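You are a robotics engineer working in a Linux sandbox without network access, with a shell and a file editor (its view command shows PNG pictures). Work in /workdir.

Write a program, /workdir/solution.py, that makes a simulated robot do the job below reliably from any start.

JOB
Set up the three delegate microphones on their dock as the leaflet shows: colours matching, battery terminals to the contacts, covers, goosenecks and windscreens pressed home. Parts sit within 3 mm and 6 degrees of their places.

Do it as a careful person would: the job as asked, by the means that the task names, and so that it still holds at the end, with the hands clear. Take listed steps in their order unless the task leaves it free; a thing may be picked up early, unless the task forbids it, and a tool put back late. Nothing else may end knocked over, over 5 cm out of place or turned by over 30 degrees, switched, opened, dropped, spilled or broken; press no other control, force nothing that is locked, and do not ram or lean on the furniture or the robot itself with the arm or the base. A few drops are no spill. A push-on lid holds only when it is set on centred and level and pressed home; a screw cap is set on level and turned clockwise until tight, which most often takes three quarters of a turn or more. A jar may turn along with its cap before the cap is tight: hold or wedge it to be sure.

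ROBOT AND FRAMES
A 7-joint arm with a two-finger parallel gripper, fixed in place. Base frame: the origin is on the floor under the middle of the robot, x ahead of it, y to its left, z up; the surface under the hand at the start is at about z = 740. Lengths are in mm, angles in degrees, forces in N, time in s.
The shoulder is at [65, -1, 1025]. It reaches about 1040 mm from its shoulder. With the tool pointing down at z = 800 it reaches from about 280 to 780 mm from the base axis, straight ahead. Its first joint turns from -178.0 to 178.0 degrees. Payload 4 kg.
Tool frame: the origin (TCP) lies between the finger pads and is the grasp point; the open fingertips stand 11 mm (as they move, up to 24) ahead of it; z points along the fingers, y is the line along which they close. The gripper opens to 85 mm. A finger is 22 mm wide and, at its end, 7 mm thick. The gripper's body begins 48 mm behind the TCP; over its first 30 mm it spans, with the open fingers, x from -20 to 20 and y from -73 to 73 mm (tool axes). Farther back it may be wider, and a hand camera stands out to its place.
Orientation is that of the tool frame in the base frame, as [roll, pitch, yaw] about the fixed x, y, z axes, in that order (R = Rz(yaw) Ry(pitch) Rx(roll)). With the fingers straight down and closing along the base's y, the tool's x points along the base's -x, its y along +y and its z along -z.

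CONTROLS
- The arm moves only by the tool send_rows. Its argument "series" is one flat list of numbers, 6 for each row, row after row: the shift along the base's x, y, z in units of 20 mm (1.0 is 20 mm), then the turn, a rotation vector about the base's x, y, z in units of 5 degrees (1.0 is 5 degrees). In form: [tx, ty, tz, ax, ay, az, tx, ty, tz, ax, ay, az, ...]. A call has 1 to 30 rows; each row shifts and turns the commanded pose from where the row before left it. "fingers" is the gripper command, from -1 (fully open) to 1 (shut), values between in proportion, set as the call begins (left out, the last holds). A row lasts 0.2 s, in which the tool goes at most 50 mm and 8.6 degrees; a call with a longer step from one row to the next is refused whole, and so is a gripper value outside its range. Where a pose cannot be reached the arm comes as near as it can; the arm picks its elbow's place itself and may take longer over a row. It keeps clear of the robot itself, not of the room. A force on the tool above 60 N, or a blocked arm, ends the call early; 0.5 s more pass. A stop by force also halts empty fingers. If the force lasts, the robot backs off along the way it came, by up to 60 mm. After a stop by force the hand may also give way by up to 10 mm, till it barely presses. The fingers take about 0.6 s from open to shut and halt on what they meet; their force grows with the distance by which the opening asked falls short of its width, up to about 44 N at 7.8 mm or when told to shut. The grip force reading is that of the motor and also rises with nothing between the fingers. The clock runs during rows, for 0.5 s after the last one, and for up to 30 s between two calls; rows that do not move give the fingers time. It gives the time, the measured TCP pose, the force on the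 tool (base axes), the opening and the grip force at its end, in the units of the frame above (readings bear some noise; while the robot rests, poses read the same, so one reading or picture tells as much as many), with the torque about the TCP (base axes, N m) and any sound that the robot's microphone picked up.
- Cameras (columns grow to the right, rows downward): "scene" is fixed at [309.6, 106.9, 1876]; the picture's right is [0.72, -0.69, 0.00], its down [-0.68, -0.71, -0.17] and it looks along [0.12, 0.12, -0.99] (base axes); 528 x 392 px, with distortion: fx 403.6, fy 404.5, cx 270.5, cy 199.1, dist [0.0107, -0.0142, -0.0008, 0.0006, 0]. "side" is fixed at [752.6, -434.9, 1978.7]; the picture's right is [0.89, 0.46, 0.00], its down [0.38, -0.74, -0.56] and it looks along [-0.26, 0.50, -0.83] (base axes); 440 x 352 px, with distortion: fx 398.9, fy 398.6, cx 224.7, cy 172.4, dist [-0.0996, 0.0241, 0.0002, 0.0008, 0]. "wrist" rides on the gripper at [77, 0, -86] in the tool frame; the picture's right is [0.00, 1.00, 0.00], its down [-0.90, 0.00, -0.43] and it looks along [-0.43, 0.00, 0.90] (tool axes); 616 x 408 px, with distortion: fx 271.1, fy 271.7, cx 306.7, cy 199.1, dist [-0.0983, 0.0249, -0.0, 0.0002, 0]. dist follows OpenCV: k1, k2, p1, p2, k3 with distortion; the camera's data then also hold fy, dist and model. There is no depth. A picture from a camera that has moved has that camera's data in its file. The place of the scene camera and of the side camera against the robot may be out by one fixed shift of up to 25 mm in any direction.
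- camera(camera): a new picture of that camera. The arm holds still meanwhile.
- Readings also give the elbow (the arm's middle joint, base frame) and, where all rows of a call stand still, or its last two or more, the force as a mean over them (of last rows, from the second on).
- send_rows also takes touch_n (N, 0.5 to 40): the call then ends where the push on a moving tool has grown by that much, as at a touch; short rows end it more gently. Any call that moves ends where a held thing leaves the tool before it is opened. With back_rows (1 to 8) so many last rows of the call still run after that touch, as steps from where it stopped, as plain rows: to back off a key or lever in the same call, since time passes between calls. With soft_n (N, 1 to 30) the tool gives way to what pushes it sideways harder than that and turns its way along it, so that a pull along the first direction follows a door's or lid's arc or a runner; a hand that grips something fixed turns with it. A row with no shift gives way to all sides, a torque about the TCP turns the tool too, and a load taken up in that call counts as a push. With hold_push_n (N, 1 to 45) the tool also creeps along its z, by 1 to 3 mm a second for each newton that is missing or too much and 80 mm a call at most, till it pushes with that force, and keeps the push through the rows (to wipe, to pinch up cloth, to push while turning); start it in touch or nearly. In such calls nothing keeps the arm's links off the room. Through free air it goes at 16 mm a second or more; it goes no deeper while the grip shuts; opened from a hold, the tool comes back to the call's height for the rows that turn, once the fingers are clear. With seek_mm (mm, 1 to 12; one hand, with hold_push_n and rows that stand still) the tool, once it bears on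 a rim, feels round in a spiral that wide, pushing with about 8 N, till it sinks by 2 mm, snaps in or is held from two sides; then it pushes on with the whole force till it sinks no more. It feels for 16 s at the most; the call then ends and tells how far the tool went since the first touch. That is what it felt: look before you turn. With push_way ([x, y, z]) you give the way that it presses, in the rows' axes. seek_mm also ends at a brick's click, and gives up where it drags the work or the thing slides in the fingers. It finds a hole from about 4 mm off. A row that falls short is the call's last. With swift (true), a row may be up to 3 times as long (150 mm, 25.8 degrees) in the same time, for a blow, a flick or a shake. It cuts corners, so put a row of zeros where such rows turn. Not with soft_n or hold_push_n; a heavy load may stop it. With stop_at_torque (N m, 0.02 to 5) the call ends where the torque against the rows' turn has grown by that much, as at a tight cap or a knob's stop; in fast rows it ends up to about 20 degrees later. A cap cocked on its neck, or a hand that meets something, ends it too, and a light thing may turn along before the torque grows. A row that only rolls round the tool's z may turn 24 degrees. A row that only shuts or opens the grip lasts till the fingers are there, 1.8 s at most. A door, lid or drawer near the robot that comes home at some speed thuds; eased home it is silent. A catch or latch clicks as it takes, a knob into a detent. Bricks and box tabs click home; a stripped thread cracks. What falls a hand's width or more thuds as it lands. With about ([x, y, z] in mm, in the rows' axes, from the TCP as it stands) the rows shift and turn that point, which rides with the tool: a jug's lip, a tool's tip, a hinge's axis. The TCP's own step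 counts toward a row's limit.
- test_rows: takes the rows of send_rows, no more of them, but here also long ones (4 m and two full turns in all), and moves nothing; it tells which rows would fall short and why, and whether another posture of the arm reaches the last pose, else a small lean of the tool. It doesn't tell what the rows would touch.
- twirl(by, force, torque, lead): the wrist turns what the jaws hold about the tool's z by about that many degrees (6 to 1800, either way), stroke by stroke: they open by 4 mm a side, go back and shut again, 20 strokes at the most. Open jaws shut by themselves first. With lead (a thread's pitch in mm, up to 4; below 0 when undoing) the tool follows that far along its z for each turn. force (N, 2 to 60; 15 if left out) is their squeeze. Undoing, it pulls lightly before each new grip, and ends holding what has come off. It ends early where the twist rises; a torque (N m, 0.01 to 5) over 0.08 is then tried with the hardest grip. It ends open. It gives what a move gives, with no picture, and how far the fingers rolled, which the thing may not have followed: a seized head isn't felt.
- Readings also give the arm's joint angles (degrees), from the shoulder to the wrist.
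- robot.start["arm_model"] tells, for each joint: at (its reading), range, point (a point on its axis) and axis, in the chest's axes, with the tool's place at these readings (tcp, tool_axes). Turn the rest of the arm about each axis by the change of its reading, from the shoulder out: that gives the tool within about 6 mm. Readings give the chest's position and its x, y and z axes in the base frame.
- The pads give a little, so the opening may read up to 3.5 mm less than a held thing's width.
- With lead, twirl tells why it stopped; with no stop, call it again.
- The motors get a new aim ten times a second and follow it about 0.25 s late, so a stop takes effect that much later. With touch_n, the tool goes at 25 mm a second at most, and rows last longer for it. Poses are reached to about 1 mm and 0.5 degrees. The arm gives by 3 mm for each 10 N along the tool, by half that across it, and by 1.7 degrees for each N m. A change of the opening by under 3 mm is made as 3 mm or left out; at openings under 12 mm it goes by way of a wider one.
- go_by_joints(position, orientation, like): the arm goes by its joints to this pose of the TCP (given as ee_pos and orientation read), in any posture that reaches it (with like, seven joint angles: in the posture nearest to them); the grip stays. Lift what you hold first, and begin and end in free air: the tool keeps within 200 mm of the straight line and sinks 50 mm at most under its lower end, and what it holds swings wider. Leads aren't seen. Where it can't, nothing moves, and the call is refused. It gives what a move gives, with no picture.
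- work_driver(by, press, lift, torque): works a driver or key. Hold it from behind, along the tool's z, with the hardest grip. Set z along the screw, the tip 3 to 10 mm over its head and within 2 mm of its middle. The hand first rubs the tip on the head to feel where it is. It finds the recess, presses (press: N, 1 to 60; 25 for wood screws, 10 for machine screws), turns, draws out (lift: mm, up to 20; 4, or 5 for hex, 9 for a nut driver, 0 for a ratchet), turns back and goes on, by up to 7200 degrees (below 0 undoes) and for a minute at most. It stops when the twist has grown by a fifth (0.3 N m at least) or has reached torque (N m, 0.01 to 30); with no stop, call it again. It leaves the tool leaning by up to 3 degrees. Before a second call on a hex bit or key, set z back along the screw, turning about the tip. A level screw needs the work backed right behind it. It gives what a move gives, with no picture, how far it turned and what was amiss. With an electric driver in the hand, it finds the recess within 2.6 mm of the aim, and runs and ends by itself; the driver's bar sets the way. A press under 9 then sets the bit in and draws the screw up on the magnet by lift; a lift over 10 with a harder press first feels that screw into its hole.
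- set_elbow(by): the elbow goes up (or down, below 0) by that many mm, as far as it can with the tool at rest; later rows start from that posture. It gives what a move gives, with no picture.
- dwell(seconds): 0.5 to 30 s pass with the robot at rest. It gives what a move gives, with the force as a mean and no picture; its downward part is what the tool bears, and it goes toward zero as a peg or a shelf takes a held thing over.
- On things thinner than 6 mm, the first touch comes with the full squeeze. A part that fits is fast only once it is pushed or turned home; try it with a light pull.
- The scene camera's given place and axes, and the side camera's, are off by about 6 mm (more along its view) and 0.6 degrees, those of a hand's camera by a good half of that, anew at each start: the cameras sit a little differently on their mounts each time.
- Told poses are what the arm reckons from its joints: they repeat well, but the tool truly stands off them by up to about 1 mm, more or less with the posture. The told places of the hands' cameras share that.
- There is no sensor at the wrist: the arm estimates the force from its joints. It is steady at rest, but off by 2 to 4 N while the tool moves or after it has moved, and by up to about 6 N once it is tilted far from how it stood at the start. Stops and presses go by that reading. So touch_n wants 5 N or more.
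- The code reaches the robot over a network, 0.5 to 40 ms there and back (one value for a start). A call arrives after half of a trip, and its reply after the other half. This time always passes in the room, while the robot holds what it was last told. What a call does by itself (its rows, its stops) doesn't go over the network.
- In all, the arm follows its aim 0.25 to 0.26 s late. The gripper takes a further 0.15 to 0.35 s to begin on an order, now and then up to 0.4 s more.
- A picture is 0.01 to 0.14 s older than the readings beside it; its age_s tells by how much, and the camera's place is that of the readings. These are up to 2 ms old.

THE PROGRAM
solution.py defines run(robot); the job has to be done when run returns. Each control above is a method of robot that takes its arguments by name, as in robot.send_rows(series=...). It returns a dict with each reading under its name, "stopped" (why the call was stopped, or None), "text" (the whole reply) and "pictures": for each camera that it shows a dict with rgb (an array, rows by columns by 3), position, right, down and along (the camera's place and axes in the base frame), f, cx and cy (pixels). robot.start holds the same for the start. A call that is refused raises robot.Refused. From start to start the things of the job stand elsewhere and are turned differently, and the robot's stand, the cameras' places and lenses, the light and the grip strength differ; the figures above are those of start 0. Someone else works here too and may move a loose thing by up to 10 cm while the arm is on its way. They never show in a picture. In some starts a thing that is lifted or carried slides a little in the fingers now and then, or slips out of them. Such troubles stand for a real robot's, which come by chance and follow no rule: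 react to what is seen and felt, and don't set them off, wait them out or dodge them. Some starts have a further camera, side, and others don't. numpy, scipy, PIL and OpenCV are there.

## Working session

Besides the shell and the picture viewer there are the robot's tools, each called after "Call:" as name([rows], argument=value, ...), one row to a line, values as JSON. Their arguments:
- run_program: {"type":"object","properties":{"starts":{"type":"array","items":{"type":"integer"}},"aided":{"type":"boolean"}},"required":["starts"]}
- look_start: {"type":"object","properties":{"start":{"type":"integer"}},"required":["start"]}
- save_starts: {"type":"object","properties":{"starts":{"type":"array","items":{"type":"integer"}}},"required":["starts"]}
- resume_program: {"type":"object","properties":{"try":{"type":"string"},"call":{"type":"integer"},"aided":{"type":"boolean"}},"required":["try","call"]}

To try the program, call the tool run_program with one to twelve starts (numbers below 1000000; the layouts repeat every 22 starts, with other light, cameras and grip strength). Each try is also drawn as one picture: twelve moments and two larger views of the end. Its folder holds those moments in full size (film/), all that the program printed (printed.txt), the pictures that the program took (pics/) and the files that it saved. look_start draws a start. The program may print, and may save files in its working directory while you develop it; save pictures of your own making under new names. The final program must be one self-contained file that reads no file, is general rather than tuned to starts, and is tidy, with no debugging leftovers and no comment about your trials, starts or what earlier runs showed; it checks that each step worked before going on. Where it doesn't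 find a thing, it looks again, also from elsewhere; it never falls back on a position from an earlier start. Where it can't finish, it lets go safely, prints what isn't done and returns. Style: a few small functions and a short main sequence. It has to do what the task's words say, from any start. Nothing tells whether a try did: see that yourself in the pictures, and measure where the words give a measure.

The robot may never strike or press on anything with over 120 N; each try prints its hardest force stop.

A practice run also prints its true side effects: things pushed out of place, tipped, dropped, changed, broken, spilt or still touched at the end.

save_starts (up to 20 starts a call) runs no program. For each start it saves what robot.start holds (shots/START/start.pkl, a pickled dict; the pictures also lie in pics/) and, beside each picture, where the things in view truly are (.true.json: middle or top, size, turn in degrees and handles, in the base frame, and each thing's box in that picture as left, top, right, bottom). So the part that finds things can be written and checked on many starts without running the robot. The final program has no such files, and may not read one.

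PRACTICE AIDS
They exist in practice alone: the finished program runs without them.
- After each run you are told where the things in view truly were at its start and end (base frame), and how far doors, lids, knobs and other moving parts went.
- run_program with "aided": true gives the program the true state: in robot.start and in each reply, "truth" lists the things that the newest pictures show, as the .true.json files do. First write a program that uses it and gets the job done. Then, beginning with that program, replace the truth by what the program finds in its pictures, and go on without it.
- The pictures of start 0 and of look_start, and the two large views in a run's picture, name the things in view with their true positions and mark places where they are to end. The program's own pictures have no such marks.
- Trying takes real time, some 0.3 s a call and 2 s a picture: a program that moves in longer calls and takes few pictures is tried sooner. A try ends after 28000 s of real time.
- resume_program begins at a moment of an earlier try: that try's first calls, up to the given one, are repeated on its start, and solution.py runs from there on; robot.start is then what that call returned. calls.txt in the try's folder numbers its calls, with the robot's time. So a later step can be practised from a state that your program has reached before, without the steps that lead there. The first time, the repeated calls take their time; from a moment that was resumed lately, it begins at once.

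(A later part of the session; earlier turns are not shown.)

```bash
cd /workdir; cat src/e_plan.py src/f_grasp.py
```

```text
# ---------------------------------------------------------------- reach and room

SHOULDER, UPPER_ARM, FOREARM, HAND = np.array([60.0, 0.0, 1025.0]), 420.8, 314.4, 309.5
NEAREST, FARTHEST = 252, 728


def forearm_frame(azimuth, radius, height):
    """The frame at the wrist, with z along the forearm, when the elbow is up."""
    span = np.hypot(radius, height)
    bend = np.arccos(np.clip((span ** 2 + FOREARM ** 2 - UPPER_ARM ** 2) / (2 * span * FOREARM), -1, 1))
    pitch = 90 - np.degrees(np.arctan2(height, radius) - bend)
    return frame(*SHOULDER, yaw=azimuth) @ frame(radius, 0, height, pitch=pitch)


def posture(tool):
    """Azimuth, radius and height of the wrist about the shoulder, then the three angles of the wrist."""
    wrist = tool[:3, 3] - HAND * tool[:3, 2] - SHOULDER
    place = heading(wrist), np.hypot(*wrist[:2]), wrist[2]
    turn = forearm_frame(*place)[:3, :3].T @ tool[:3, :3]
    return np.array([*place, heading(turn[:, 2]), angle(turn[:, 2], [0, 0, 1]), heading(turn[2] * [1, -1, 0])])


def tool_at(place):
    """The inverse of posture()."""
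    return forearm_frame(*place[:3]) @ frame(pitch=place[4], yaw=place[3]) @ frame(z=HAND, yaw=place[5] + 180)


def strain(tool):
    """How awkward a tool pose is for the arm; infinite where it is out of reach."""
    _, radius, height, swing, bend, roll = posture(tool)
    span = np.hypot(radius, height)
    if not (NEAREST <= span <= FARTHEST and 8 < bend < 113 and abs(swing) < 140):
        return np.inf
    excess = np.array([(span - 690) / 25, (285 - span) / 20, (25 - bend) / 12, (bend - 98) / 10]).clip(0)
    return excess @ excess + (swing / 110) ** 2 + (roll / 145) ** 6


def within_reach(tool):
    """The pose shifted toward or away from the robot as far as it takes to reach it."""
    azimuth, radius, height = posture(tool)[:3]
    limits = np.sqrt(np.maximum(np.array([NEAREST + 1, FARTHEST - 1]) ** 2 - height ** 2, 0))
    return frame(*apply(frame(yaw=azimuth), [np.clip(radius, *limits) - radius, 0, 0])) @ tool


def hand_balls(opening):
    """The hand, its camera and the wrist as balls (x, y, z, radius) in the tool frame."""
    tip, gap = finger_reach(opening), opening / 2
    finger = [(x, gap + 3.5, tip - back, 3.5) for x in (-8, 0, 8) for back in (3, 9, 15)]
    finger += [(x, gap + radius, tip - back, radius) for x in (-4, 4) for back, radius in ((25, 7), (37, 9), (50, 13))]
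    finger += [(0, 0.55 * gap + 31, -46, 17), (0, 53, -68, 20), (0, 20, -68, 20), (77, 24, -103, 22)]
    trunk = [(0, 0, -100, 40), (50, 0, -120, 25)] + [(0, 0, -back, 48) for back in range(145, 340, 45)]
    return np.array(finger + [(x, -y, z, radius) for x, y, z, radius in finger] + trunk)


def part_balls(part, in_hand):
    """A held part as points along its edges, in the tool frame."""
    points = part.shape.edges[:, 0]
    points = points[np.unique((points / 9).round(), axis=0, return_index=True)[1]]
    return np.c_[apply(in_hand, points), np.ones(len(points))]


def clearance(tools, balls, things, floor=TABLE):
    """The least gap that the balls keep to the things and to the floor level, over all the tool poses."""
    points = np.concatenate([apply(tool, balls[:, :3]) for tool in tools])
    radii = np.tile(balls[:, 3], len(tools))
    gap = min(40, np.min(points[:, 2] - radii) - floor)
    for thing in things:
        near = norm(points - thing.centre, axis=1) - radii < norm(thing.shape.half) + gap
        if near.any():
            planes = thing.shape.bulk @ inv(thing.pose)
            gap = min(gap, np.min((points[near] @ planes[:, :3].T + planes[:, 3]).max(1) - radii[near]))
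    return gap


def line_of(start, end, stride=15):
    """Poses along a straight move, without the first."""
    step = step_between(start, end)
    count = int(max(norm(step[:3]) / stride, norm(step[3:]) / 7.5)) + 1
    return [stepped(start, step * (i + 1) / count) for i in range(count)]


def route(start, goal, roll, balls, things):
    """The lowest clear way: up, round the robot and down. `roll` is the present angle of the last joint."""
    def way(height, bow):
        ends = [within_reach(raised(tool, max(0, height - tool[2, 3]))) for tool in (start, goal)]
        a, b = map(posture, ends)
        a[5] += 360 * round((roll - a[5]) / 360)
        count = int(np.max(np.abs(b - a) / [3, 25, 25, 7, 7, 7]) + abs(bow) / 12) + 1
        corners = [within_reach(raised(start, rise)) for rise in np.arange(0, ends[0][2, 3] - start[2, 3], 25)]
        for share in np.r_[0, np.linspace(0, 1, count + 1), 1]:
            tool = tool_at(a + share * (b - a))
            tool[2, 3] = ends[0][2, 3] + share * (ends[1][2, 3] - ends[0][2, 3])
            aside = apply(frame(yaw=posture(tool)[0]), [bow * min(1, 5 * share, 5 - 5 * share), 0, 0])
            corners.append(within_reach(frame(*aside) @ tool))
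        corners += [within_reach(raised(goal, rise)) for rise in np.arange(0, ends[1][2, 3] - goal[2, 3], 25)[::-1]]
        return corners + [goal]

    floor, options = TABLE + 38, []
    enough = min(14, clearance([start], balls, things) - 1, clearance([goal], balls, things) - 1)
    for height in np.arange(min(start[2, 3], goal[2, 3]), 1260, 25):
        for bow in (0, -60, 60):
            corners = way(height, bow)
            poses = [pose for a, b in zip(corners, corners[1:]) for pose in line_of(a, b)]
            afield = [p for p in poses if min(norm((p - end)[:2, 3]) for end in (start, goal)) > 30]
            gap = min(clearance(poses, balls, things), clearance(afield, balls, [], floor) if afield else 40)
            if gap >= enough:
                return corners
            options.append((gap, corners))
    gap, corners = max(options, key=lambda option: option[0])
    if gap < 2:
        raise Trouble('no clear way')
    return corners


# ---------------------------------------------------------------- grasps

# A pinch closes along an axis of the part, about `centre`. The fingertips go below that by the first of
# `depths` that there is room for. A `final` pinch leaves the part free to go into its seat.
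Pinch = namedtuple('Pinch', 'axis width centre depths final')
# A part sits at `seat` on its host, `sink` below the rim, and is past the rim once it is within `entered` of there.
# `spins` are the turns about z that look the same. `rests` are the (roll, pitch) at which it may be put down:
# the usual one, then those that serve to turn it over.
Fitting = namedtuple('Fitting', 'host seat sink entered snaps spins rests pinches')
ROUND = range(0, 360, 20)
FITTINGS = {
    'unit': Fitting('dock', frame(0, 4.5, 13.5), 9.5, 4, False, [0], [(0, 0), (90, 0), (-90, 0), (0, 45), (0, -45)], [
        Pinch(0, 58, (0, 2, 18), (4, -3), True), Pinch(2, 35.7, (0, 2, 18), (0, -10), False),
        Pinch(0, 58, (0, 30, 18), (4, -3), False), Pinch(0, 58, (0, -30, 18), (4, -3), False)]),
    'battery': Fitting('unit', frame(0, 2, 14.2), 21.5, 17, False, [0], [(0, 0), (0, 90), (0, -90)], [
        Pinch(0, 26.4, (0, -1, 8.8), (1.5,), True), Pinch(1, 48, (0, 0, 8.8), (5, 0), False),
        *(Pinch(axis, width, (0, y, 8.8), (4, -2), False) for axis, width in ((0, 26.4), (2, 17.6)) for y in (-16, -2, 12))]),
    'cover': Fitting('unit', frame(0, 2, 32), 4, 6, True, [0, 180], [(0, 0), (0, 55), (0, -55), (55, 0), (-55, 0)], [
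        Pinch(0, 8, (0, 0, 9), (3.8,), True), Pinch(0, 50, (0, 0, 1.8), (8, 3), False),
        Pinch(1, 61, (0, 0, 1.8), (8, 3), False), Pinch(2, 3.5, (19, 0, 1.8), (6,), False),
        Pinch(2, 3.5, (-19, 0, 1.8), (6,), False), Pinch(2, 3.5, (0, 25, 1.8), (5,), False),
        Pinch(2, 3.5, (0, -25, 1.8), (5,), False)]),
    'gooseneck': Fitting('unit', frame(0, 52, 21), 16, 12, True, ROUND, [(0, 90)], [
        Pinch(1, 9.7, (0, 0, 153), (10.5, 4), True), Pinch(1, 7.8, (0, 0, 110), (6, 3), True),
        Pinch(1, 7.8, (0, 0, 72), (6, 3), True), Pinch(1, 17.6, (0, 0, 36), (6, 2), True)]),
    'windscreen': Fitting('gooseneck', frame(z=141), 24, 19, True, ROUND, [(0, 90), (0, 0)], [
        Pinch(1, 26, (0, 0, 18.5), (10.5, 5), True), Pinch(2, 37, (0, 0, 18.5), (9, 4), False)]),
    'plate': Fitting('unit', frame(0, -60.2, 22.2), 13.5, 10, False, [0, 180], [(90, 0), (-90, 0)], [
        Pinch(1, 3, (0, 0, 32), (12, 2), True), Pinch(0, 48, (0, 0, 32), (6, 2), True),
        Pinch(0, 48, (0, 0, 14), (6, 2), False), Pinch(2, 44.2, (0, 0, 22), (6, 2), False),
        Pinch(1, 3, (0, 0, 10), (10, 2), False)]),
}
TILTS = (0, 10, -10, 20, -20, 32, -32, 45, -45, 57, -57, 68, -68)
Grasp = namedtuple('Grasp', 'cost pinch opening tool in_hand')
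Move = namedtuple('Move', 'cost grasp target host')
NO_MOVE = Move(np.inf, None, None, None)


def seats(part):
    """The poses at which a part is home. A plate that comes out of the rack keeps facing forward."""
    fitting = FITTINGS[part.kind]
    bay = frame(x=BAYS[part.colour] if part.kind == 'unit' else 0)
    spins = [0] if part.kind == 'plate' and part.origin is None else fitting.spins
    return [part.host.pose @ bay @ fitting.seat @ frame(yaw=spin) for spin in spins]


def seat_under(part):
    """The seat that the part has entered, if any."""
    for seat in seats(part):
        step = step_between(seat, part.pose)
        if norm(step[:2]) < 3 and abs(step[2]) < FITTINGS[part.kind].entered and norm(step[3:5]) < 6 and abs(step[5]) < 11:
            return seat
    return None


def resting(thing, roll=0, pitch=0):
    """The pose of a thing that lies on the table, with its centre over the origin."""
    pose = frame(roll=roll, pitch=pitch)
    x, y, _ = apply(pose, thing.shape.centre)
    return frame(-x, -y, TABLE - apply(pose, thing.shape.corners)[:, 2].min()) @ pose


def attitudes(part):
    """Leans that, with every heading, cover all the ways in which a part may lie."""
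    if FITTINGS[part.kind].spins is ROUND:
        return [frame(pitch=pitch) for pitch in np.arange(0, 181, 7.5 if part.kind == 'gooseneck' else 15)]
    return [frame(roll=roll, pitch=pitch) for pitch in range(-90, 91, 30)
            for roll in (range(0, 360, 30) if abs(pitch) < 90 else [0])]


def spun(part, pose):
    """The poses that a round part may be said to have; when it lies, its y axis is level."""
    if FITTINGS[part.kind].spins is not ROUND:
        return [pose]
    if abs(pose[2, 2]) > 0.9:
        return [pose @ frame(yaw=spin) for spin in ROUND[:len(ROUND) // 2]]
    return [pose @ frame(yaw=heading(-pose[2, :2]))]


def squared(in_hand, pinch):
    """The pose in the hand once the closing pads have lined the part up and centred it."""
    axis = in_hand[:3, pinch.axis] * np.sign(in_hand[1, pinch.axis])
    centre = apply(in_hand, pinch.centre)
    turn = np.degrees(np.cross(axis, [0, 1, 0]))
    return stepped(frame(*centre), [0, -centre[1], 0, *turn]) @ frame(*-centre) @ in_hand


def approach(tool):
    """Where the hand waits and looks before it goes down to a grasp."""
    return within_reach(raised(tool @ frame(z=-20), 45))


def tilted(upright, pinch, tilt, depth, room):
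    """A tool pose tilted about the line of the pinch, and how far the fingertips then reach past its centre.

    Where there is little room below, the part is taken with the lowest corner of the pads.
    """
    sine, cosine = abs(np.sin(np.radians(tilt))), np.cos(np.radians(tilt))
    edge = 11 if depth < room or room > 22 * sine else room / (2 * sine)
    ahead = (min(depth, room) - edge * sine) / cosine
    tool = upright @ frame(pitch=tilt) @ frame(x=np.sign(tilt) * (11 - edge), z=ahead - finger_reach(pinch.width))
    return tool, ahead


def fitted(part, pose, pinch, tool, things):
    """The opening with which the hand can come down to a grasp and its cost, or None if there is no room."""
    floor = apply(pose, part.shape.corners)[:, 2].min()
    below = [thing for thing in things if apply(thing.pose, thing.shape.corners)[:, 2].max() < floor + 3]
    shut = hand_balls(pinch.width)
    if (clearance([tool], shut, below) < -1.5 or clearance([tool], shut[shut[:, 2] < -30], below) < 3
            or clearance([part.pose @ inv(pose) @ tool], shut[shut[:, 2] < -30], [part], -np.inf) < 2):
        return None
    for play in (20, 10):
        opening = min(85, pinch.width + play)
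        gap = clearance(line_of(approach(tool), tool, 8), hand_balls(opening), besides(things, *below), -np.inf)
        if gap > 1.5:
            return opening, max(0, 12 - gap) / 6 + (20 - play) / 10
    return None


def grasps(part, pose, pinch, things):
    """The ways to pinch the part at a pose that are within reach and leave room for the fingers."""
    floor = apply(pose, part.shape.corners)[:, 2].min()
    for own, flip, tilt in itertools.product(spun(part, pose), (1, -1), TILTS):
        across, centre = flip * own[:3, pinch.axis], apply(own, pinch.centre)
        if abs(across[2]) > 0.75:
            continue
        lever = norm((centre - apply(own, part.shape.centre))[:2])
        upright = frame(*centre, roll=180 - np.degrees(np.arcsin(across[2])), yaw=heading(across) + 90)
        for depth in pinch.depths:
            tool, ahead = tilted(upright, pinch, tilt, depth, centre[2] - floor - 0.5)
            cost = (max(strain(tool), strain(raised(tool, 25))) + abs(tilt) / 20 + 4 * abs(across[2])
                    + max(0, -ahead) / 2 + (pinch.depths[0] - depth) / 4 + lever / 40
                    + 5 * sum(norm(step_between(tool, failed)) < 25 for failed in part.failed_grasps))
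            if cost < np.inf and ahead > -9 and (room := fitted(part, own, pinch, tool, things)):
                yield Grasp(cost + room[1], pinch, room[0], tool, squared(inv(tool) @ own, pinch))
                break


def moves(part, choices, targets, things, host=None):
    """The grasps among the choices that also serve to put the part down at a target, roughly the best first."""
    sink, options, ready = FITTINGS[part.kind].sink if host else 0, [], []
    for grasp, target in itertools.product(choices, targets):
        tool = target @ inv(grasp.in_hand)
        lean = angle(tool[:3, 2], [0, 0, -1])
        if lean > 105 or (host and lean > 35 and part.kind in ('unit', 'battery', 'cover')):
            continue
        cost = grasp.cost + max(strain(tool), strain(raised(tool, sink + 20))) + lean / 30
        if host and part.kind == 'windscreen' and tool[2, 0] > 0:
            cost += 4  # from above, the windscreen would hide the microphone from the camera
        if cost < np.inf:
            options.append(Move(cost, grasp, target, host))
    for move in sorted(options, key=lambda move: move.cost):
        while ready and ready[0].cost <= move.cost:
            yield ready.pop(0)
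        tool, balls = move.target @ inv(move.grasp.in_hand), hand_balls(move.grasp.pinch.width + 8)
        if clearance([tool], balls, []) < -1.5 or clearance([tool], balls[balls[:, 2] < -30], []) < 3:
            continue
        gap = min(clearance(line_of(raised(tool, sink + 50), tool), balls, besides(things, host), -np.inf),
                  clearance([raised(tool, sink + 6)], balls, [host] if host else [], -np.inf) + 6)
        if gap > 2:
            ready = sorted(ready + [move._replace(cost=move.cost + max(0, 15 - gap) / 5)], key=lambda move: move.cost)
    yield from ready


def free_spots(part, things):
    """A few handy places with room for the part, within the area in which things were found lying."""
    area = ConvexHull([thing.found_at[:2] for thing in things]).equations
    ball, others, rated = np.array([[0, 0, TABLE + 10, norm(part.shape.half)]]), besides(things, part), []
    for spot in np.mgrid[-200:800:25, -800:800:25].reshape(2, -1).T:
        inside = -np.max(area[:, :2] @ spot + area[:, 2])
        if inside > 0 and (room := clearance([frame(*spot)], ball, others, -np.inf)) > -0.3 * ball[0, 3]:
            awkward = abs(norm(spot - SHOULDER[:2]) - 480) / 6
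            rated.append((room - awkward - max(0, ball[0, 3] + 20 - inside), spot))
    spots = []
    for _, spot in best_first(rated):
        if all(norm(spot - other) > 100 for other in spots):
            spots.append(spot)
    return spots[:4]


def stages(part, things):
    """Poses at which the part could be put down on the table."""
    poses = [frame(*spot, yaw=yaw) @ resting(part, *rest) for spot in free_spots(part, things)
             for yaw in range(0, 360, 30) for rest in FITTINGS[part.kind].rests]
    balls = part_balls(part, np.eye(4))
    return [pose for pose in poses if clearance([pose], balls, besides(things, part), -np.inf) > 12]


def plan(part, things):
    """How to get the part to its seat or, if that is too awkward, to a place from which it is easier."""
    others, pinches, rack = besides(things, part), FITTINGS[part.kind].pinches, things[2]

    def direct(pose):
        choices = [grasp for pinch in pinches if pinch.final for grasp in grasps(part, pose, pinch, others)]
        home = next(moves(part, choices, seats(part), others, part.host), NO_MOVE)
        if part.kind == 'plate' and home.cost > 6 and abs(pose[2, 2]) < 0.9:  # the rack serves to stand it up
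            slots = [rack.pose @ part.slot @ frame(yaw=spin) for spin in (0, 180)]
            return min(home, next(moves(part, choices, slots, others, rack), NO_MOVE), key=lambda move: move.cost)
        return home

    best, seen = direct(part.pose), set()
    if best.cost > 8:
        choices = [grasp for pinch in pinches for grasp in grasps(part, part.pose, pinch, others)]
        for move in moves(part, sorted(choices, key=lambda grasp: grasp.cost)[:60], stages(part, things), others):
            if move.cost + 6 > best.cost:
                break
            if id(move.target) not in seen:
                seen.add(id(move.target))
                onward = min(direct(move.target).cost, 20 + angle(move.target[:3, 2], [0, 0, 1]) / 9)
                best = min(best, move._replace(cost=move.cost + onward + 2), key=lambda option: option.cost)
    if best is NO_MOVE:
        raise Trouble('there is no way to take it')
    return best
```

```bash
cd /workdir; cat src/g_arm.py src/h_survey.py
```

```text
# ---------------------------------------------------------------- the arm

class Arm:
    """Moves along poses, grips, listens and looks. `held` is the part in the fingers, at the pose `in_hand`."""

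    def __init__(self, robot):
        self.robot, self.state = robot, robot.start
        self.held, self.in_hand, self.snapped = None, None, False

    @property
    def pose(self):
        return frame(*self.state['ee_pos'], *self.state['orientation'])

    @property
    def opening(self):
        return self.state['gripper_width']

    def hold(self, part, in_hand):
        self.held, self.in_hand, part.pose = part, in_hand, self.pose @ in_hand

    def send(self, steps, **options):
        """Run rows of shifts and turns; False if they were stopped."""
        series = np.array(steps) / [20, 20, 20, 5, 5, 5]
        self.state = self.robot.send_rows(series=series.ravel().tolist(), **options)
        self.snapped |= 'snap' in str(self.state.get('heard'))
        if self.held:
            self.hold(self.held, self.in_hand)
            if self.opening < 1:
                self.held = None
            if not self.held or 'left the tool' in str(self.state['stopped']):
                raise Trouble('it slipped in the fingers')
        return not self.state['stopped']

    def follow(self, poses, stride=36, **options):
        """Move through the poses, in rows of a given length; False if something stopped the move."""
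        steps = []
        for start, end in zip([self.pose] + poses, poses):
            step = step_between(start, end)
            count = int(max(norm(step[:3]) / stride, norm(step[3:]) / 7.5)) + 1
            steps += [step / count] * count
        return all(self.send(steps[first:first + 30], **options) for first in range(0, len(steps), 30))

    def rise(self, height):
        self.follow([within_reach(raised(self.pose, height))], stride=15)

    def travel(self, goal, things):
        """Go to a pose by a way that keeps the hand and its load clear of the things."""
        balls = hand_balls(self.opening)
        if self.held:
            balls = np.r_[balls, part_balls(self.held, self.in_hand)]
        for _ in range(3):
            way = route(self.pose, goal, -self.state['joint angles'][6], balls, besides(things, self.held))
            if not self.follow(way) or norm(self.state['force']) > 22:
                raise Trouble('the hand met something on its way')
            if abs(self.state['joint angles'][2]) > 35:
                self.state = self.robot.set_elbow(by=200)
            if norm(step_between(self.pose, goal)) < 3:
                return
        raise Trouble('a place is out of reach')

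    def bring(self, pose):
        """Lower the held part to a pose, and again till it is there, for the joints stick a little."""
        tool = pose @ inv(self.in_hand)
        for _ in range(5):
            miss = step_between(self.held.pose, pose)
            if norm(miss[:2]) < 0.35 and abs(miss[2]) < 1.5 and norm(miss[3:]) < 0.7:
                return
            if norm(miss[3:]) < 0.7:
                tool = frame(*miss[:3]) @ self.pose
            self.follow([raised(tool, 6), raised(tool, 6), tool], stride=8)

    def feel_down(self, depth):
        """Go down gently; True if that ended in a touch."""
        return not self.follow([raised(self.pose, -depth)], stride=1.5 if depth < 40 else 4, touch_n=8)

    def press(self):
        """Push down harder and harder till a snap is heard, then ease off."""
        aim = self.pose[2, 3]
        for _ in range(24):
            if self.snapped or self.state['force'][2] > 49:
                break
            aim -= 1.8
            if not self.send([[0, 0, -0.9, 0, 0, 0]] * 2):
                aim = self.pose[2, 3]
                break
        self.send([[0, 0, max(0, self.pose[2, 3] - aim - 1) / 4, 0, 0, 0]] * 4)
        return self.snapped

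    def grip(self, opening):
        self.send([np.zeros(6)], fingers=float(np.clip(1 - 2 * opening / 85, -1, 1)))

    def grip_lightly(self, opening):
        """Close on foam; the fingers stop a little off at times, and then they try again."""
        for _ in range(4):
            self.grip(opening)
            if abs(self.opening - opening) < 0.7:
                return
            self.grip(opening + 8)
        self.grip(opening)

    def release(self, play):
        """Open the fingers a little and draw them back."""
        self.held = None
        self.grip(self.opening + play)
        back = within_reach(self.pose @ frame(z=-25))
        self.follow([back, within_reach(raised(back, 40))], stride=15)

    def look(self):
        return View(self.robot.camera(camera='wrist')['pictures']['wrist'], self.pose, self.opening)


# ---------------------------------------------------------------- looking about

EYE, SIGHT = np.array([77, 0, -86]), np.array([-0.43, 0, 0.9])
FAIR_LIKENESS = {'leaflet': 0.15, 'windscreen': 0.5}
# Places on its host where a part may come to lie, and where its colour does not give it away.
PERCHES = dict.fromkeys(('cover', 'plate'), [(0, y, 42) for y in (-55, -20, 15, 50)]) | {'windscreen': [(0, 0, 175)]}


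def sweep(arm, things, azimuths, side):
    """Pictures of the table from high up, with the camera to one side of the hand."""
    if heading(arm.pose[:3, 3] - SHOULDER) > np.mean(azimuths):
        azimuths = azimuths[::-1]
    views = []
    for azimuth in azimuths:
        place = frame(*SHOULDER[:2], yaw=azimuth) @ frame(460, 0, 1130, roll=180, yaw=90 * side)
        arm.travel(place @ frame(pitch=15), things)
        views.append(arm.look())
    return views


def look_at(arm, point, things, distance):
    """Pictures of a point from three sides."""
    views = []
    for twist, tilt in sorted([(110, 0), (0, 20), (-110, 0)], reverse=bool(arm.state['joint angles'][6] > 0)):
        facing = frame(*point, roll=180, yaw=heading(point - SHOULDER) + twist) @ frame(pitch=tilt)
        for away in range(distance, 600, 30):
            tool = within_reach(facing @ frame(*-(EYE + away * SIGHT)))
            if clearance([tool], hand_balls(85), besides(things)) > 35:
                break
        arm.travel(tool, things)
        views.append(arm.look())
    return views


def spot(thing, views, things):
    """Find a thing that lies on the table in its usual way; True if it shows clearly."""
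    rest = resting(thing, *FITTINGS[thing.kind].rests[0]) if thing.host else resting(thing)
    others = besides(things, thing)
    rated = [(likeness(thing.shape, views, found.pose, others) * (0.6 + 0.4 * found.support), found.pose)
             for found in search(thing, views, others, rest) if found.score]
    for score, pose in best_first(rated)[:1]:
        if score > FAIR_LIKENESS.get(thing.kind, 0.25):
            thing.pose = pose
    return thing.pose is not None


def survey(arm, things):
    """Find everything, with more pictures if need be, and calibrate the camera on the dock."""
    dock, rack = things[0], things[2]
    racked = [thing for thing in things if thing.kind in RACK_SEATS]
    arm.grip(85)
    arm.rise(max(0, 1130 - arm.pose[2, 3]))
    side, views = np.sign(arm.state['joint angles'][6] or 1), []
    for azimuths in (np.linspace(-55, 85, 6), np.linspace(-90, 120, 8), np.linspace(-75, 105, 7)):
        views += sweep(arm, things, azimuths, side)
        side = -side
        if dock.pose is None and spot(dock, views, things):
            close = look_at(arm, dock.centre + [0, 0, 60], things, 280)
            views += close
            if calibrate(dock, close) < 0.6:
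                View.mount, dock.pose = np.eye(4), None
        if dock.pose is not None:
            for thing in things:
                if thing.pose is None and thing not in racked and spot(thing, views, things) and thing is rack:
                    seat_in_rack(rack, racked, views)
        if len(besides(things)) == len(things):
            for thing in things:
                thing.found_at = thing.centre
            return
    raise Trouble('not found: ' + ', '.join(str(thing) for thing in things if thing.pose is None))


def recognise(part, views, things):
    """Refine the pose of a part from close by; False if it isn't there any more."""
    guesses = [part.pose]
    if part.kind == 'windscreen' and abs(part.pose[2, 2]) < 0.5:
        guesses.append(frame(*part.centre, yaw=180) @ frame(*-part.centre) @ part.pose)
    found = best_first(match(part.shape, views, guess, FLAT, around(part, things), 7) for guess in guesses)[0]
    if found.support > 0.55:
        part.pose = found.pose
    return found.support > 0.55


def convincing(found):
    return found.score > 0.45 and found.support > 0.55


def candidates(part, views, things):
    """All matches of a part that may lie anywhere and anyhow, the best first."""
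    others, fitting, seat = around(part, things), FITTINGS[part.kind], seats(part)[0]
    found = [flat._replace(score=1.1 * flat.score) for flat in search(part, views, others, resting(part, *fitting.rests[0]))]
    found += [match(part.shape, views, guess, FREE, others)
              for guess in (part.pose, part.origin, seat, raised(seat, fitting.sink / 2)) if guess is not None]
    for place in sightings(part, views, others):
        found += hunt(part, views, others, place, attitudes(part))
        if max(f.score for f in found) > 0.9:
            break
    if part.kind in PERCHES and not any(map(convincing, found)):
        for place in apply(part.host.pose, PERCHES[part.kind]):
            found += hunt(part, views, others, place, attitudes(part))
    return best_first(found)


def relocate(arm, part, things):
    """Look for a part where it was last, then wherever it seems to show, then all over the table."""
    leads, visited, sides = [np.r_[part.centre[:2], TABLE + 30]], [], [1, -1]
    if part.kind == 'windscreen' and norm(part.pose[:3, 3] - seats(part)[0][:3, 3]) < 50:
        leads.insert(0, part.centre)
    while len(visited) < 8 and (leads or sides):
        lead = leads.pop(0) if leads else None
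        if lead is None:
            views = sweep(arm, things, np.linspace(-70, 100, 8), sides.pop())
        else:
            visited.append(lead)
            views = look_at(arm, lead, things, 230 + int(1.5 * norm(part.shape.half)))
        found = [f for f in candidates(part, views, things) if f.score > 0.25]
        places = [apply(f.pose, part.shape.centre) for f in found]
        if found and convincing(found[0]) and lead is not None and norm((places[0] - lead) * [1, 1, 0.6]) < 100:
            part.pose, part.lost = found[0].pose, False
            check_neighbours(part, views, things)
            return True
        leads = [place for place in places if all(norm(place - old) > 60 for old in visited + leads)][:1] + leads
    return False


def check_neighbours(part, views, things):
    """Find again the loose parts near a part, for they may have been pushed."""
    for other in besides(things, part):
        if other.host and not other.done and norm(other.centre - part.centre) < 130 and not recognise(other, views, things):
            found = candidates(other, views, things)[0]
            if convincing(found):
                other.pose = found.pose
```

```bash
cd /workdir; cat src/i_job.py; cat dev/wrap.py dev/goon.py dev/drop.py
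```

```text
# ---------------------------------------------------------------- the job

OFFSETS = [(0, 0), (0, 0), (1.2, 0), (-1.2, 0), (0, 1.2), (0, -1.2), (2.4, 0), (-2.4, 0)]


def take(arm, part, things, sure):
    """Plan a move, check the part's place from close by and pick it up; gives the move."""
    for _ in range(4):
        move, expected = plan(part, things), part.pose
        arm.grip(move.grasp.opening)
        arm.travel(approach(move.grasp.tool), things)
        if not recognise(part, [arm.look()], things) and not sure:
            raise Trouble('it is not where it was')
        if norm(step_between(expected, part.pose)) < 8:
            break
    else:
        raise Trouble('it does not show clearly')
    tool, pinch = part.pose @ inv(expected) @ move.grasp.tool, move.grasp.pinch
    part.origin = tool @ move.grasp.in_hand
    part.failed_grasps.append(tool)
    arm.follow([approach(tool)])
    if not arm.follow([tool], stride=5, touch_n=10) and norm(step_between(arm.pose, tool)) > 3:
        raise Trouble('the fingers met something')
    in_hand = squared(inv(arm.pose) @ part.origin, pinch)
    if part.kind == 'windscreen':
        arm.grip_lightly(pinch.width - 26 + FOAM_GRIP)
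    else:
        arm.grip(0)
    if abs(arm.opening - pinch.width) > 4 or arm.opening < 1:
        raise Trouble('the fingers did not close on it')
    part.failed_grasps.pop()
    arm.hold(part, in_hand)
    arm.rise(25)
    return move


def check_grip(arm, view, things):
    """Fit the held part anew, for it may have slid between the pads; False if it does not show there."""
    part, pads, rated = arm.held, arm.pose @ frame(z=14), []
    others = besides(things, part, part.host)
    ways = [np.array([0, 0, -1])] + [np.array([0, 0, 1])] * (part.kind == 'windscreen')
    former_down = -part.pose[:3, :3] @ part.origin[2, :3]
    if angle(former_down, ways[0]) > 20:
        ways.append(former_down)
    for shift in [np.zeros(3)] + [way * length for way in ways for length in (3, 6, 9, 12.5)]:
        guess = frame(*shift) @ part.pose
        pose, support = fit(part.gripped, [view], guess, (0.9, 0.6, 1, 0.4, 1, 0.4), others, pads, (6, 4, 3, 2, 1.5, 1.5))
        doubt = 0.05 * abs((inv(pads) @ pose @ inv(guess) @ pads)[0, 3]) + shift.any() * (0.2 if part.kind == 'plate' else 0.07)
        rated.append((support + 0.5 * likeness(part.gripped, [view], pose, others) - doubt, pose))
    score, pose = best_first(rated)[0]
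    if score > 0.42:
        arm.hold(part, inv(arm.pose) @ pose)
    return score > 0.42 or part.kind == 'plate'  # seen edge on, a plate hardly shows


def sight(arm, host, things):
    """Fit the held part and its host in one picture, so that the camera's errors cancel."""
    view = arm.look()
    if not check_grip(arm, view, things):
        raise Trouble('it does not show in the fingers')
    spread, axes = (2, 2, 0.7, 0.2, 0.2, 1), None
    if host.kind == 'gooseneck':
        spread, axes = (0.7, 0.7, 0.5, 0.7, 0.7, 0.1), host.pose
    host.pose, _ = fit(host.shape, [view], host.pose, spread, besides(things, host, host.host), axes, (5, 3, 2, 1.5, 1.5))


def slip_on(arm, part, things):
    """Lower a windscreen over its microphone. It is held so lightly that only a picture tells if it was pushed back."""
    for _ in range(2):
        expected = part.pose[2, 3] - 9.5
        with suppress(Trouble):
            arm.feel_down(9.5)
        if not check_grip(arm, arm.look(), things):
            raise Trouble('it was pushed out of the fingers')
        if part.pose[2, 3] > expected + 3:
            return


def insert(arm, part, move, things):
    """Carry the part to its seat and lower it in, trying a little to each side if it lands on the rim."""
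    fitting, host, local = FITTINGS[part.kind], move.host, inv(move.host.pose) @ move.target
    arm.travel(raised(move.target, fitting.sink + 20) @ inv(arm.in_hand), things)
    sight(arm, host, things)
    for _ in range(1 if part.kind == 'windscreen' else 6):
        arm.follow([raised(host.pose @ local, fitting.sink + 6) @ inv(arm.in_hand)], stride=8)
        sight(arm, host, things)
        seat = host.pose @ local
        arm.bring(raised(seat @ frame(*OFFSETS[part.insertions % len(OFFSETS)]), fitting.sink + 3))
        part.insertions += 1
        if part.kind == 'windscreen':
            slip_on(arm, part, things)
        else:
            arm.feel_down(part.pose[2, 3] - seat[2, 3] + 3)
        if part.pose[2, 3] - seat[2, 3] < fitting.entered:
            if not fitting.snaps or part.kind == 'windscreen' or arm.press():
                arm.release(5 if part.kind == 'battery' else 11)
                part.pose = seat
                return
        arm.rise(seat[2, 3] + fitting.sink + 5 - part.pose[2, 3])
    raise Trouble('it does not go in')


def put_down(arm, pose, things):
    part = arm.held
    arm.travel(raised(pose, 22) @ inv(arm.in_hand), things)
    arm.feel_down(21 if part.kind == 'windscreen' else 24)
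    arm.release(11)
    part.pose = pose


def free_hand(arm, things):
    """Put back what the fingers may still hold, and draw the hand clear."""
    if arm.held and arm.held.kind == 'windscreen' and not check_grip(arm, arm.look(), things):
        arm.held = None
    if arm.held:
        arm.rise(20)
        put_down(arm, arm.held.origin, things)
    else:
        arm.release(11)
    arm.grip(85)


def press_from_above(arm, part, things):
    """Press on the top of a seated part with the shut fingers; gives how far it then stands over its seat."""
    top, rated = apply(part.pose, [0, 0, 2 * part.shape.half[2]]), []
    others = besides(things, part, part.host, part.host.host)
    arm.grip(0)
    for yaw, tilt in itertools.product(range(0, 360, 15), (0, 25, -25)):
        tool = frame(*top, roll=180, yaw=yaw) @ frame(pitch=tilt) @ frame(x=11 * np.sign(tilt), z=-finger_reach(0))
        cost = strain(raised(tool, 35)) + strain(tool) + abs(tilt) / 4 + norm(step_between(arm.pose, tool)[3:]) / 200
        rated.append((clearance([tool], hand_balls(0), others) / 5 - cost, tool))
    tool = best_first(rated)[0][1]
    arm.travel(raised(tool, 30), things)
    arm.feel_down(36)
    if FITTINGS[part.kind].snaps and arm.pose[2, 3] > tool[2, 3] - 3.5:
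        arm.press()
    height = arm.pose[2, 3] - tool[2, 3]
    arm.rise(45)
    return height


def is_home(arm, part, things):
    """Make sure of a part that has entered its seat: by its snap, by its height or, for a unit, by a picture."""
    if part.kind == 'unit':
        found = match(part.shape, [arm.look()], part.pose, (1.5,) * 6, around(part, things), 1)
        return found.support > 0.65 and norm(step_between(part.pose, found.pose)) < 3
    return arm.snapped or -3.5 < press_from_above(arm, part, things) < 2.8 or arm.snapped


def install(arm, part, things):
    """Get a part home; after any trouble, find it again and go on from where it lies."""
    tried_seat = False
    for _ in range(14):
        try:
            sure, arm.snapped = part.lost, False
            if part.lost:
                free_hand(arm, things)
                if not relocate(arm, part, things):
                    break
            seat = None if tried_seat else seat_under(part)
            tried_seat = seat is not None
            if tried_seat:
                part.pose = seat
            else:
                move = take(arm, part, things, sure)
                if move.host:
                    insert(arm, part, move, things)
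                else:
                    put_down(arm, move.target, things)
                if move.host is not part.host:
                    continue
            if not is_home(arm, part, things):
                raise Trouble('it is not home')
            part.done = True
            return
        except Trouble as trouble:
            print(f'{part}: {trouble}')
            part.lost = True
    raise Trouble(f'{part} could not be found or fitted')


def make_things():
    """The dock, the leaflet and the rack, then the parts in the order of the leaflet's steps."""
    things = {(kind, None): Thing(kind) for kind in ('dock', 'leaflet', 'rack')}
    for (kind, fitting), colour in itertools.product(FITTINGS.items(), COLOURS):
        things[kind, colour] = Thing(kind, colour, things[fitting.host, None if kind == 'unit' else colour])
    return list(things.values())


def run(robot):
    arm, things = Arm(robot), make_things()
    parts = [thing for thing in things if thing.host]
    try:
        survey(arm, things)
        for part in parts:
            install(arm, part, things)
    except (Trouble, robot.Refused) as trouble:
        print(f'Stopped: {trouble}')
        with suppress(Trouble, robot.Refused):
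            free_hand(arm, things)
    with suppress(Trouble, robot.Refused):
        arm.rise(max(0, 1050 - arm.pose[2, 3]))
    missing = [str(part) for part in parts if not part.done]
    print('Not done: ' + ', '.join(missing) if missing else 'All three microphones are set up.')


# ======== development logging
import pickle, time, traceback, warnings; warnings.simplefilter('ignore', UserWarning)
_log = open('log.txt', 'w'); _n = [0, 0]; _arm = []; _things = []
np.set_printoptions(suppress=True, linewidth=250, precision=2)
def six(T): return np.round(np.r_[T[:3, 3], Rotation.from_matrix(T[:3, :3]).as_euler('xyz', degrees=True)], 1).tolist()
def log(*a): print(*a, file=_log, flush=True)
def _r(v, n=1): return np.round(np.array(v, float), n).tolist()
class Spy:
    def __init__(s, robot): s.robot = robot; s.start = robot.start; s.Refused = robot.Refused
    def __getattr__(s, name):
        def call(**kw):
            st = getattr(s.robot, name)(**kw); _n[0] += 1
            if name == 'camera':
                d = dict(st['pictures'][kw['camera']]); a = _arm[0]; d['st'] = {k: v for k, v in a.state.items() if k not in ('pictures', 'truth')}
                d['mount'] = View.mount; d['things'] = [(t.kind, t.colour, t.pose, t.done) for t in _things]; d['held'] = a.held and (a.held.kind, a.held.colour); d['truth'] = st.get('truth')
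                d['rgb'] = cv2.imencode('.png', d['rgb'])[1]
                _n[1] += 1; pickle.dump(d, open(f'v{_n[1]:03d}.pkl', 'wb')); log(f'  #{_n[0]} LOOK v{_n[1]}')
            else:
                rows = np.reshape(kw.pop('series', []), (-1, 6))
                log(f'  #{_n[0]} {name[:4]} n{len(rows)} d{_r(rows.sum(0)[:3] * 20)} {kw} t{st["t"]} p{st["ee_pos"]}{st["orientation"]} F{st["force"]} w{st["gripper_width"]}/{st["finger_force"]} q{np.round(st["joint angles"]).astype(int).tolist()}', (st['stopped'] or '')[:90], st.get('heard', ''))
            return st
        return call
def _wrap(name, before=None, after=None, owner=None):
    f = getattr(owner, name) if owner else globals()[name]
    def g(*a, **k):
        if before: before(*a, **k)
        r = f(*a, **k)
        if after: after(r, *a, **k)
        return r
    setattr(owner, name, g) if owner else globals().__setitem__(name, g)
_depth = [0]
_wrap('__init__', after=lambda r, a, robot: _arm.append(a), owner=Arm)
_wrap('make_things', after=lambda r: _things.extend(r))
def _m(f): return '%.2f/%.2f %s' % (f.score, f.support, np.round(six(f.pose)).astype(int).tolist())
_wrap('search', after=lambda r, th, *a, **k: th.found_at is None and log('  SEARCH', th, [_m(f) for f in best_first(r)[:2]]))
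_wrap('candidates', after=lambda r, th, *a: log('  CAND', th, [_m(f) for f in r[:3]], 'cpu %.0f' % time.process_time()))
_wrap('relocate', lambda a, p, t: log('RELOCATE', p, six(p.pose)), lambda r, a, p, t: log('  RELOCATED', r, six(p.pose)))
_last = {}
_wrap('match', after=lambda r, *a, **k: _last.update(match=r))
_wrap('recognise', lambda p, *a: _last.update(pose=p.pose), lambda r, p, *a: log('  RECOG', p, r, '%.2f' % _last['match'].support, 'moved', _r(step_between(_last['pose'], p.pose))))
_wrap('best_first', after=lambda r, *a: _last.update(best=r))
_wrap('check_grip', lambda a, *x: _last.update(pose=a.held.pose), lambda r, a, *x: log('  GRIP', a.held, r, 'score %.2f sup %.2f' % (_last['best'][0][0], _last['best'][0][0]), 'moved', _r(step_between(_last['pose'], a.held.pose))))
_wrap('sight', lambda a, h, t: _last.update(host=h.pose), lambda r, a, h, t: log('  HOST moved', _r(step_between(_last['host'], h.pose))))
_wrap('press_from_above', after=lambda r, a, p, t: log('  HEIGHT', p, '%.1f' % r))
_wrap('is_home', after=lambda r, a, p, t: log('  HOME', p, r, '%.2f' % _last['match'].support if p.kind == 'unit' else ''))
_wrap('put_down', before=lambda a, pose, t: log('  PUTDOWN', a.held, six(pose)))
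_wrap('calibrate', after=lambda r, d, v: log('CALIB %.2f' % r, six(View.mount), six(d.pose)))
_wrap('plan', after=lambda m, p, t: log('PLAN', p, 'cost %.1f' % m.cost, m.host or 'STAGE', 'axis', m.grasp.pinch.axis, m.grasp.pinch.centre, 'open', m.grasp.opening, 'tool', six(m.grasp.tool), '->', six(m.target @ inv(m.grasp.in_hand))))
_wrap('bring', after=lambda r, a, pose: log('  BROUGHT miss', _r(step_between(a.held.pose, pose), 2)), owner=Arm)
def _felt(r, a, *x, **k):
    if a.held and a.held.host: log('  FELT', a.held, r, 'off seat', _r(a.held.pose[:3, 3] - seats(a.held)[0][:3, 3]))
_wrap('feel_down', after=_felt, owner=Arm)
_wrap('press', after=lambda r, a: log('  PRESSED', r), owner=Arm)
_wrap('install', before=lambda a, p, t: log('=====', p, 'call', _n[0], 'cpu %.0f' % time.process_time()))
_print = print
def print(*a, **k):
    _print(*a, **k)
    if 'file' not in k: log('!!!!', *a)
_run = run
def run(robot):
    try: _run(Spy(robot))
    except Exception: print(traceback.format_exc()[-1500:])
    pickle.dump([(t.kind, t.colour, t.pose, t.done) for t in _things], open('end.pkl', 'wb'))


_install = install
def install(arm, part, things):
    if part.host.host and not part.host.done: return
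    if part.kind == 'cover' and not next(t for t in things if (t.kind, t.colour) == ('battery', part.colour)).done: return
    try: _install(arm, part, things)
    except Trouble as trouble:
        print('GAVE UP', trouble)
        with suppress(Trouble): free_hand(arm, things)


# ======== forced drops
_rng = []; _drop = {}; _cmd = [-1.0]; _count = {}
_take = take
def take(arm, part, things, sure):
    if not _rng: _rng.append(np.random.default_rng(int(abs(sum(t.found_at[0] for t in things)) * 1000)))
    r = _rng[0]; n = _count.get(part, 0); _drop.clear()
    if r.random() < (DROP.get(part.kind, 0.4) if n == 0 else 0.1 if n == 1 else 0):
        _drop.update(phase=r.choice(['rise', 'carry', 'seat'], p=[0.25, 0.55, 0.2]), share=r.random(), calls=0, part=part)
    return _take(arm, part, things, sure)
DROP = {'unit': 0.35, 'battery': 0.6, 'cover': 0.5, 'gooseneck': 0.35, 'windscreen': 0.35, 'plate': 0.4}
_send = Arm.send
def _dropping(arm, steps, **options):
    if 'fingers' in options: _cmd[0] = options['fingers']
    if _drop and arm.held is _drop['part'] and not options:
        _drop['calls'] += 1; c, k = _drop['calls'], None
        if _drop['phase'] == 'rise' and c == 1: k = len(steps) - 1
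        if _drop['phase'] == 'carry' and c == 2: k = int(_drop['share'] * (len(steps) - 1))
        if _drop['phase'] == 'seat' and c > 2 and len(steps) < 4: k = 0
        if k is not None:
            part = arm.held; _count[part] = _count.get(part, 0) + 1; log('DROP', part, _drop['phase']); _drop.clear()
            if k: _send(arm, steps[:k])
            arm.held = None; old = _cmd[0]
            _send(arm, (list(steps[k:]) + [np.zeros(6)] * 3)[:3], fingers=float(np.clip(1 - 2 * (arm.opening + 12) / 85, -1, 1)))
            part.pose = arm.pose @ arm.in_hand
            _send(arm, [np.zeros(6)] * 2); _send(arm, [np.zeros(6)], fingers=old)
            arm.held = part if arm.opening > 1 else None
            raise Trouble('forced drop')
    return _send(arm, steps, **options)
Arm.send = _dropping
_print0 = _print
def _print(*a, **k):
    if 'file' in k or re.search('GAVE|Not done|All three|Stopped|Traceback', str(a[0])): _print0(*a, **k)
import re
```

```bash
cd /workdir; ls runs | tail -20; cat dev/lg.py; python dev/lg.py 015_start47 'gooseneck .red' -s | cut -c1-260 | head -60
```

```text
013_start31
013_start32
013_start33
013_start34
014_start25
014_start29
014_start32
014_start35
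014_start36
014_start37
014_start38
014_start39
015_start40
015_start41
015_start42
015_start43
015_start44
015_start45
015_start46
015_start47
# lg.py run 'section regex' [max lines]: compact log of one part
import sys,re,glob
f=glob.glob(f'/workdir/runs/{sys.argv[1]}*/log.txt')[0]; on=False; out=[]
for l in open(f):
    if l.startswith('====='): on=bool(re.search(sys.argv[2],l))
    if not on: continue
    l=re.sub(r' t[\d.]+ p',' p',l.rstrip()); l=re.sub(r' q\[[^\]]*\]','',l) if '-q' not in sys.argv else l
    l=l.replace('send ','').replace(' {}','').replace(', ',',').replace('np.float64','').replace("'fingers': ",'f').replace("'touch_n': ",'T').replace('stopped in row','STOP').replace('the held thing left the tool','LEFT').replace('the force on the tool changed by as much as touch_n','touch')
    l=re.sub(r'(\.\d\d)\d+',r'\1',l); l=re.sub(r'; the comm.*?(thud|snap|$)',r' \1',l); l=re.sub(r'(-?\d+)\.0\b',r'\1',l).replace('-0,','0,').replace('-0]','0]')
    if '-s' in sys.argv and re.match(r'\s+#\d+ (n|set_)',l) and not re.search('STOP|thud|snap|{',l): continue
    out.append(l.strip()[:170])
a,b=[int(x) for x in (next((x for x in sys.argv[3:] if ':' in x),'0:999')).split(':')]
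print('\n'.join(out[a:b]))
===== gooseneck (red) call 310 cpu 186
PLAN gooseneck (red) cost 0.5 unit (red) axis 1 (0,0,110) open 27.8 tool [604.5,-408.5,882.7,180,0,-7.9] -> [498.9,15.3,904.1,179.8,0,-19.4]
#311 n1 d[0,0,0] {f0.34} p[484.3,-179.7,879.1][180,-0.1,10.2] F[0.4,-0.8,-1.1] w28.1/0.1
#313 LOOK v61
RECOG gooseneck (red) True 0.80 moved [0.9,1.1,0,0,0,-5.6]
#315 n14 d[0,0.5,-65] {T10} p[605.2,-407.5,883][179.9,-0.2,-13.3] F[0.1,-0.1,2.3] w27.6/0.1
#316 n1 d[0,0,0] {f1} p[605.2,-407.6,883.2][179.9,-0.3,-13.3] F[0.3,-0.2,2.3] w14.4/39.6
!!!! gooseneck (red): the fingers did not close on it
#317 n1 d[0,0,0] {f0.40} p[605.2,-407.7,883][-179.6,-0.1,-13.3] F[0.3,-0.4,1.6] w25.6/0.1
#319 n1 d[0,0,0] {f-1} p[605,-407.5,948.1][-179.9,0.1,-13.3] F[0.6,-1.3,1.4] w85.2/0.1
RELOCATE gooseneck (red) [605.3,-407.4,754.2,0,0,-73.5]
#321 LOOK v62
#323 LOOK v63
#325 set_ n0 d[0,0,0] {'by': 200} p[542.3,-448.8,1002.4][179.9,0.1,-146.6] F[-0.1,-0.8,1.5] w85.2/0
#326 LOOK v64
CAND gooseneck (red) ['1.05/0.86 [605,-407,755,0,0,-15]','1.05/0.86 [605,-407,755,0,0,-142]','1.05/0.86 [605,-407,755,0,0,-60]'] cpu 200
RECOG gooseneck (green) True 0.83 moved [0.9,1.2,0.3,0,0,2.8]
RECOG gooseneck (blue) True 0.83 moved [0.9,1.3,0.2,0,0,7.9]
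RECOG plate (red) True 0.79 moved [1.3,1.2,0.4,0,0,0.2]
RECOG plate (green) True 0.88 moved [1.1,1.3,0.5,0,0,0]
RECOG plate (blue) True 0.83 moved [1.1,1.1,0.5,0,0,-0.3]
RELOCATED True [605.2,-406.8,754.8,0,0,-15]
PLAN gooseneck (red) cost 0.5 unit (red) axis 1 (0,0,110) open 27.8 tool [605.2,-406.8,883.2,-180,0,-75] -> [498.9,15.3,904.1,179.8,0,-19.4]
#327 n1 d[0,0,0] {f0.34} p[542.3,-448.8,1002.3][179.9,0.1,-146.6] F[0.3,-0.9,1.2] w27.6/0.1
#329 LOOK v65
RECOG gooseneck (red) True 0.83 moved [-0.5,0.3,0.1,0,0,-0.1]
#331 n14 d[0.2,0,-65.1] {T10} p[605.2,-406.7,882.6][-179.9,-0.1,-75.2] F[1.2,-0.4,1.3] w27.6/0
#332 n1 d[0,0,0] {f1} p[605.4,-406.3,882.4][-179.9,0,-75.2] F[1.4,-0.1,0.8] w14.4/39.7
!!!! gooseneck (red): the fingers did not close on it
#333 n1 d[0,0,0] {f0.40} p[605.4,-406.3,882.4][-179.9,0,-75.2] F[1.4,-0.2,0.9] w25.6/0
#335 n1 d[0,0,0] {f-1} p[604.3,-406.2,948.1][-179.9,0,-75.2] F[0.8,-1.4,0.2] w85.2/0
RELOCATE gooseneck (red) [604.8,-406.5,754.8,0,0,-15.1]
#337 set_ n0 d[0,0,0] {'by': 200} p[542.2,-448.2,1002.5][179.8,0,-146.8] F[1.3,-0.4,-0.1] w85.2/0
#338 LOOK v66
#340 LOOK v67
#342 LOOK v68
CAND gooseneck (red) ['1.06/0.88 [605,-407,755,0,0,-6]','1.06/0.88 [605,-407,755,0,0,174]','1.06/0.88 [605,-407,755,0,0,72]'] cpu 216
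RECOG gooseneck (green) True 0.87 moved [-0.2,0,0.1,0,0.1,1.6]
RECOG gooseneck (blue) True 0.86 moved [-0.1,0.1,0.1,0,0,2.1]
RECOG plate (red) True 0.82 moved [-0.2,-0.1,0.1,0,0,-0.1]
RECOG plate (green) True 0.91 moved [-0.2,-0.1,0.1,0,0,0]
RECOG plate (blue) True 0.86 moved [-0.2,0.1,0.2,0,0,0.3]
RELOCATED True [604.8,-406.8,754.7,-0.1,0.1,-5.9]
PLAN gooseneck (red) cost 0.5 unit (red) axis 1 (0,0,110) open 27.8 tool [605.1,-406.6,883.2,179.8,0,-45.9] -> [498.9,15.3,904.1,179.9,0.1,40.6]
#343 n1 d[0,0,0] {f0.34} p[627,-334.5,1002.2][-179.9,0.1,73.5] F[-0.2,-0.9,1.3] w28.1/0.1
#345 LOOK v69
RECOG gooseneck (red) True 0.82 moved [0,0.3,0,0,0,2.6]
#347 n14 d[0,0.3,-65.6] {T10} p[605.4,-406.6,882.1][179.7,0.2,-43.3] F[0.3,-0.3,1.9] w28.1/0
#348 n1 d[0,0,0] {f1} p[605.4,-406.6,882.1][179.7,0.2,-43.3] F[0.5,-0.2,1.7] w14.4/39.9
!!!! gooseneck (red): the fingers did not close on it
#349 n1 d[0,0,0] {f0.40} p[605.4,-406.6,882.1][179.7,0.2,-43.3] F[0.5,-0.1,1.8] w25.6/0.1
#351 n1 d[0,0,0] {f-1} p[605.3,-406.6,947.3][179.7,0.1,-43.3] F[0.8,-1.7,0.2] w85.2/0
RELOCATE gooseneck (red) [604.8,-406.6,754.7,-0.1,0.1,-3.3]
#353 LOOK v70
#355 LOOK v71
#357 LOOK v72
CAND gooseneck (red) ['1.07/0.88 [605,-407,755,0,0,-106]','1.07/0.88 [605,-407,755,0,0,137]','1.06/0.88 [605,-407,755,0,0,147]'] cpu 231
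RECOG gooseneck (green) True 0.87 moved [0.1,0,0.2,0,0,0]
RECOG gooseneck (blue) True 0.85 moved [0.2,0,0.1,0,0,2.9]
RECOG plate (red) True 0.81 moved [0.2,0,0.2,0,0,0]
```

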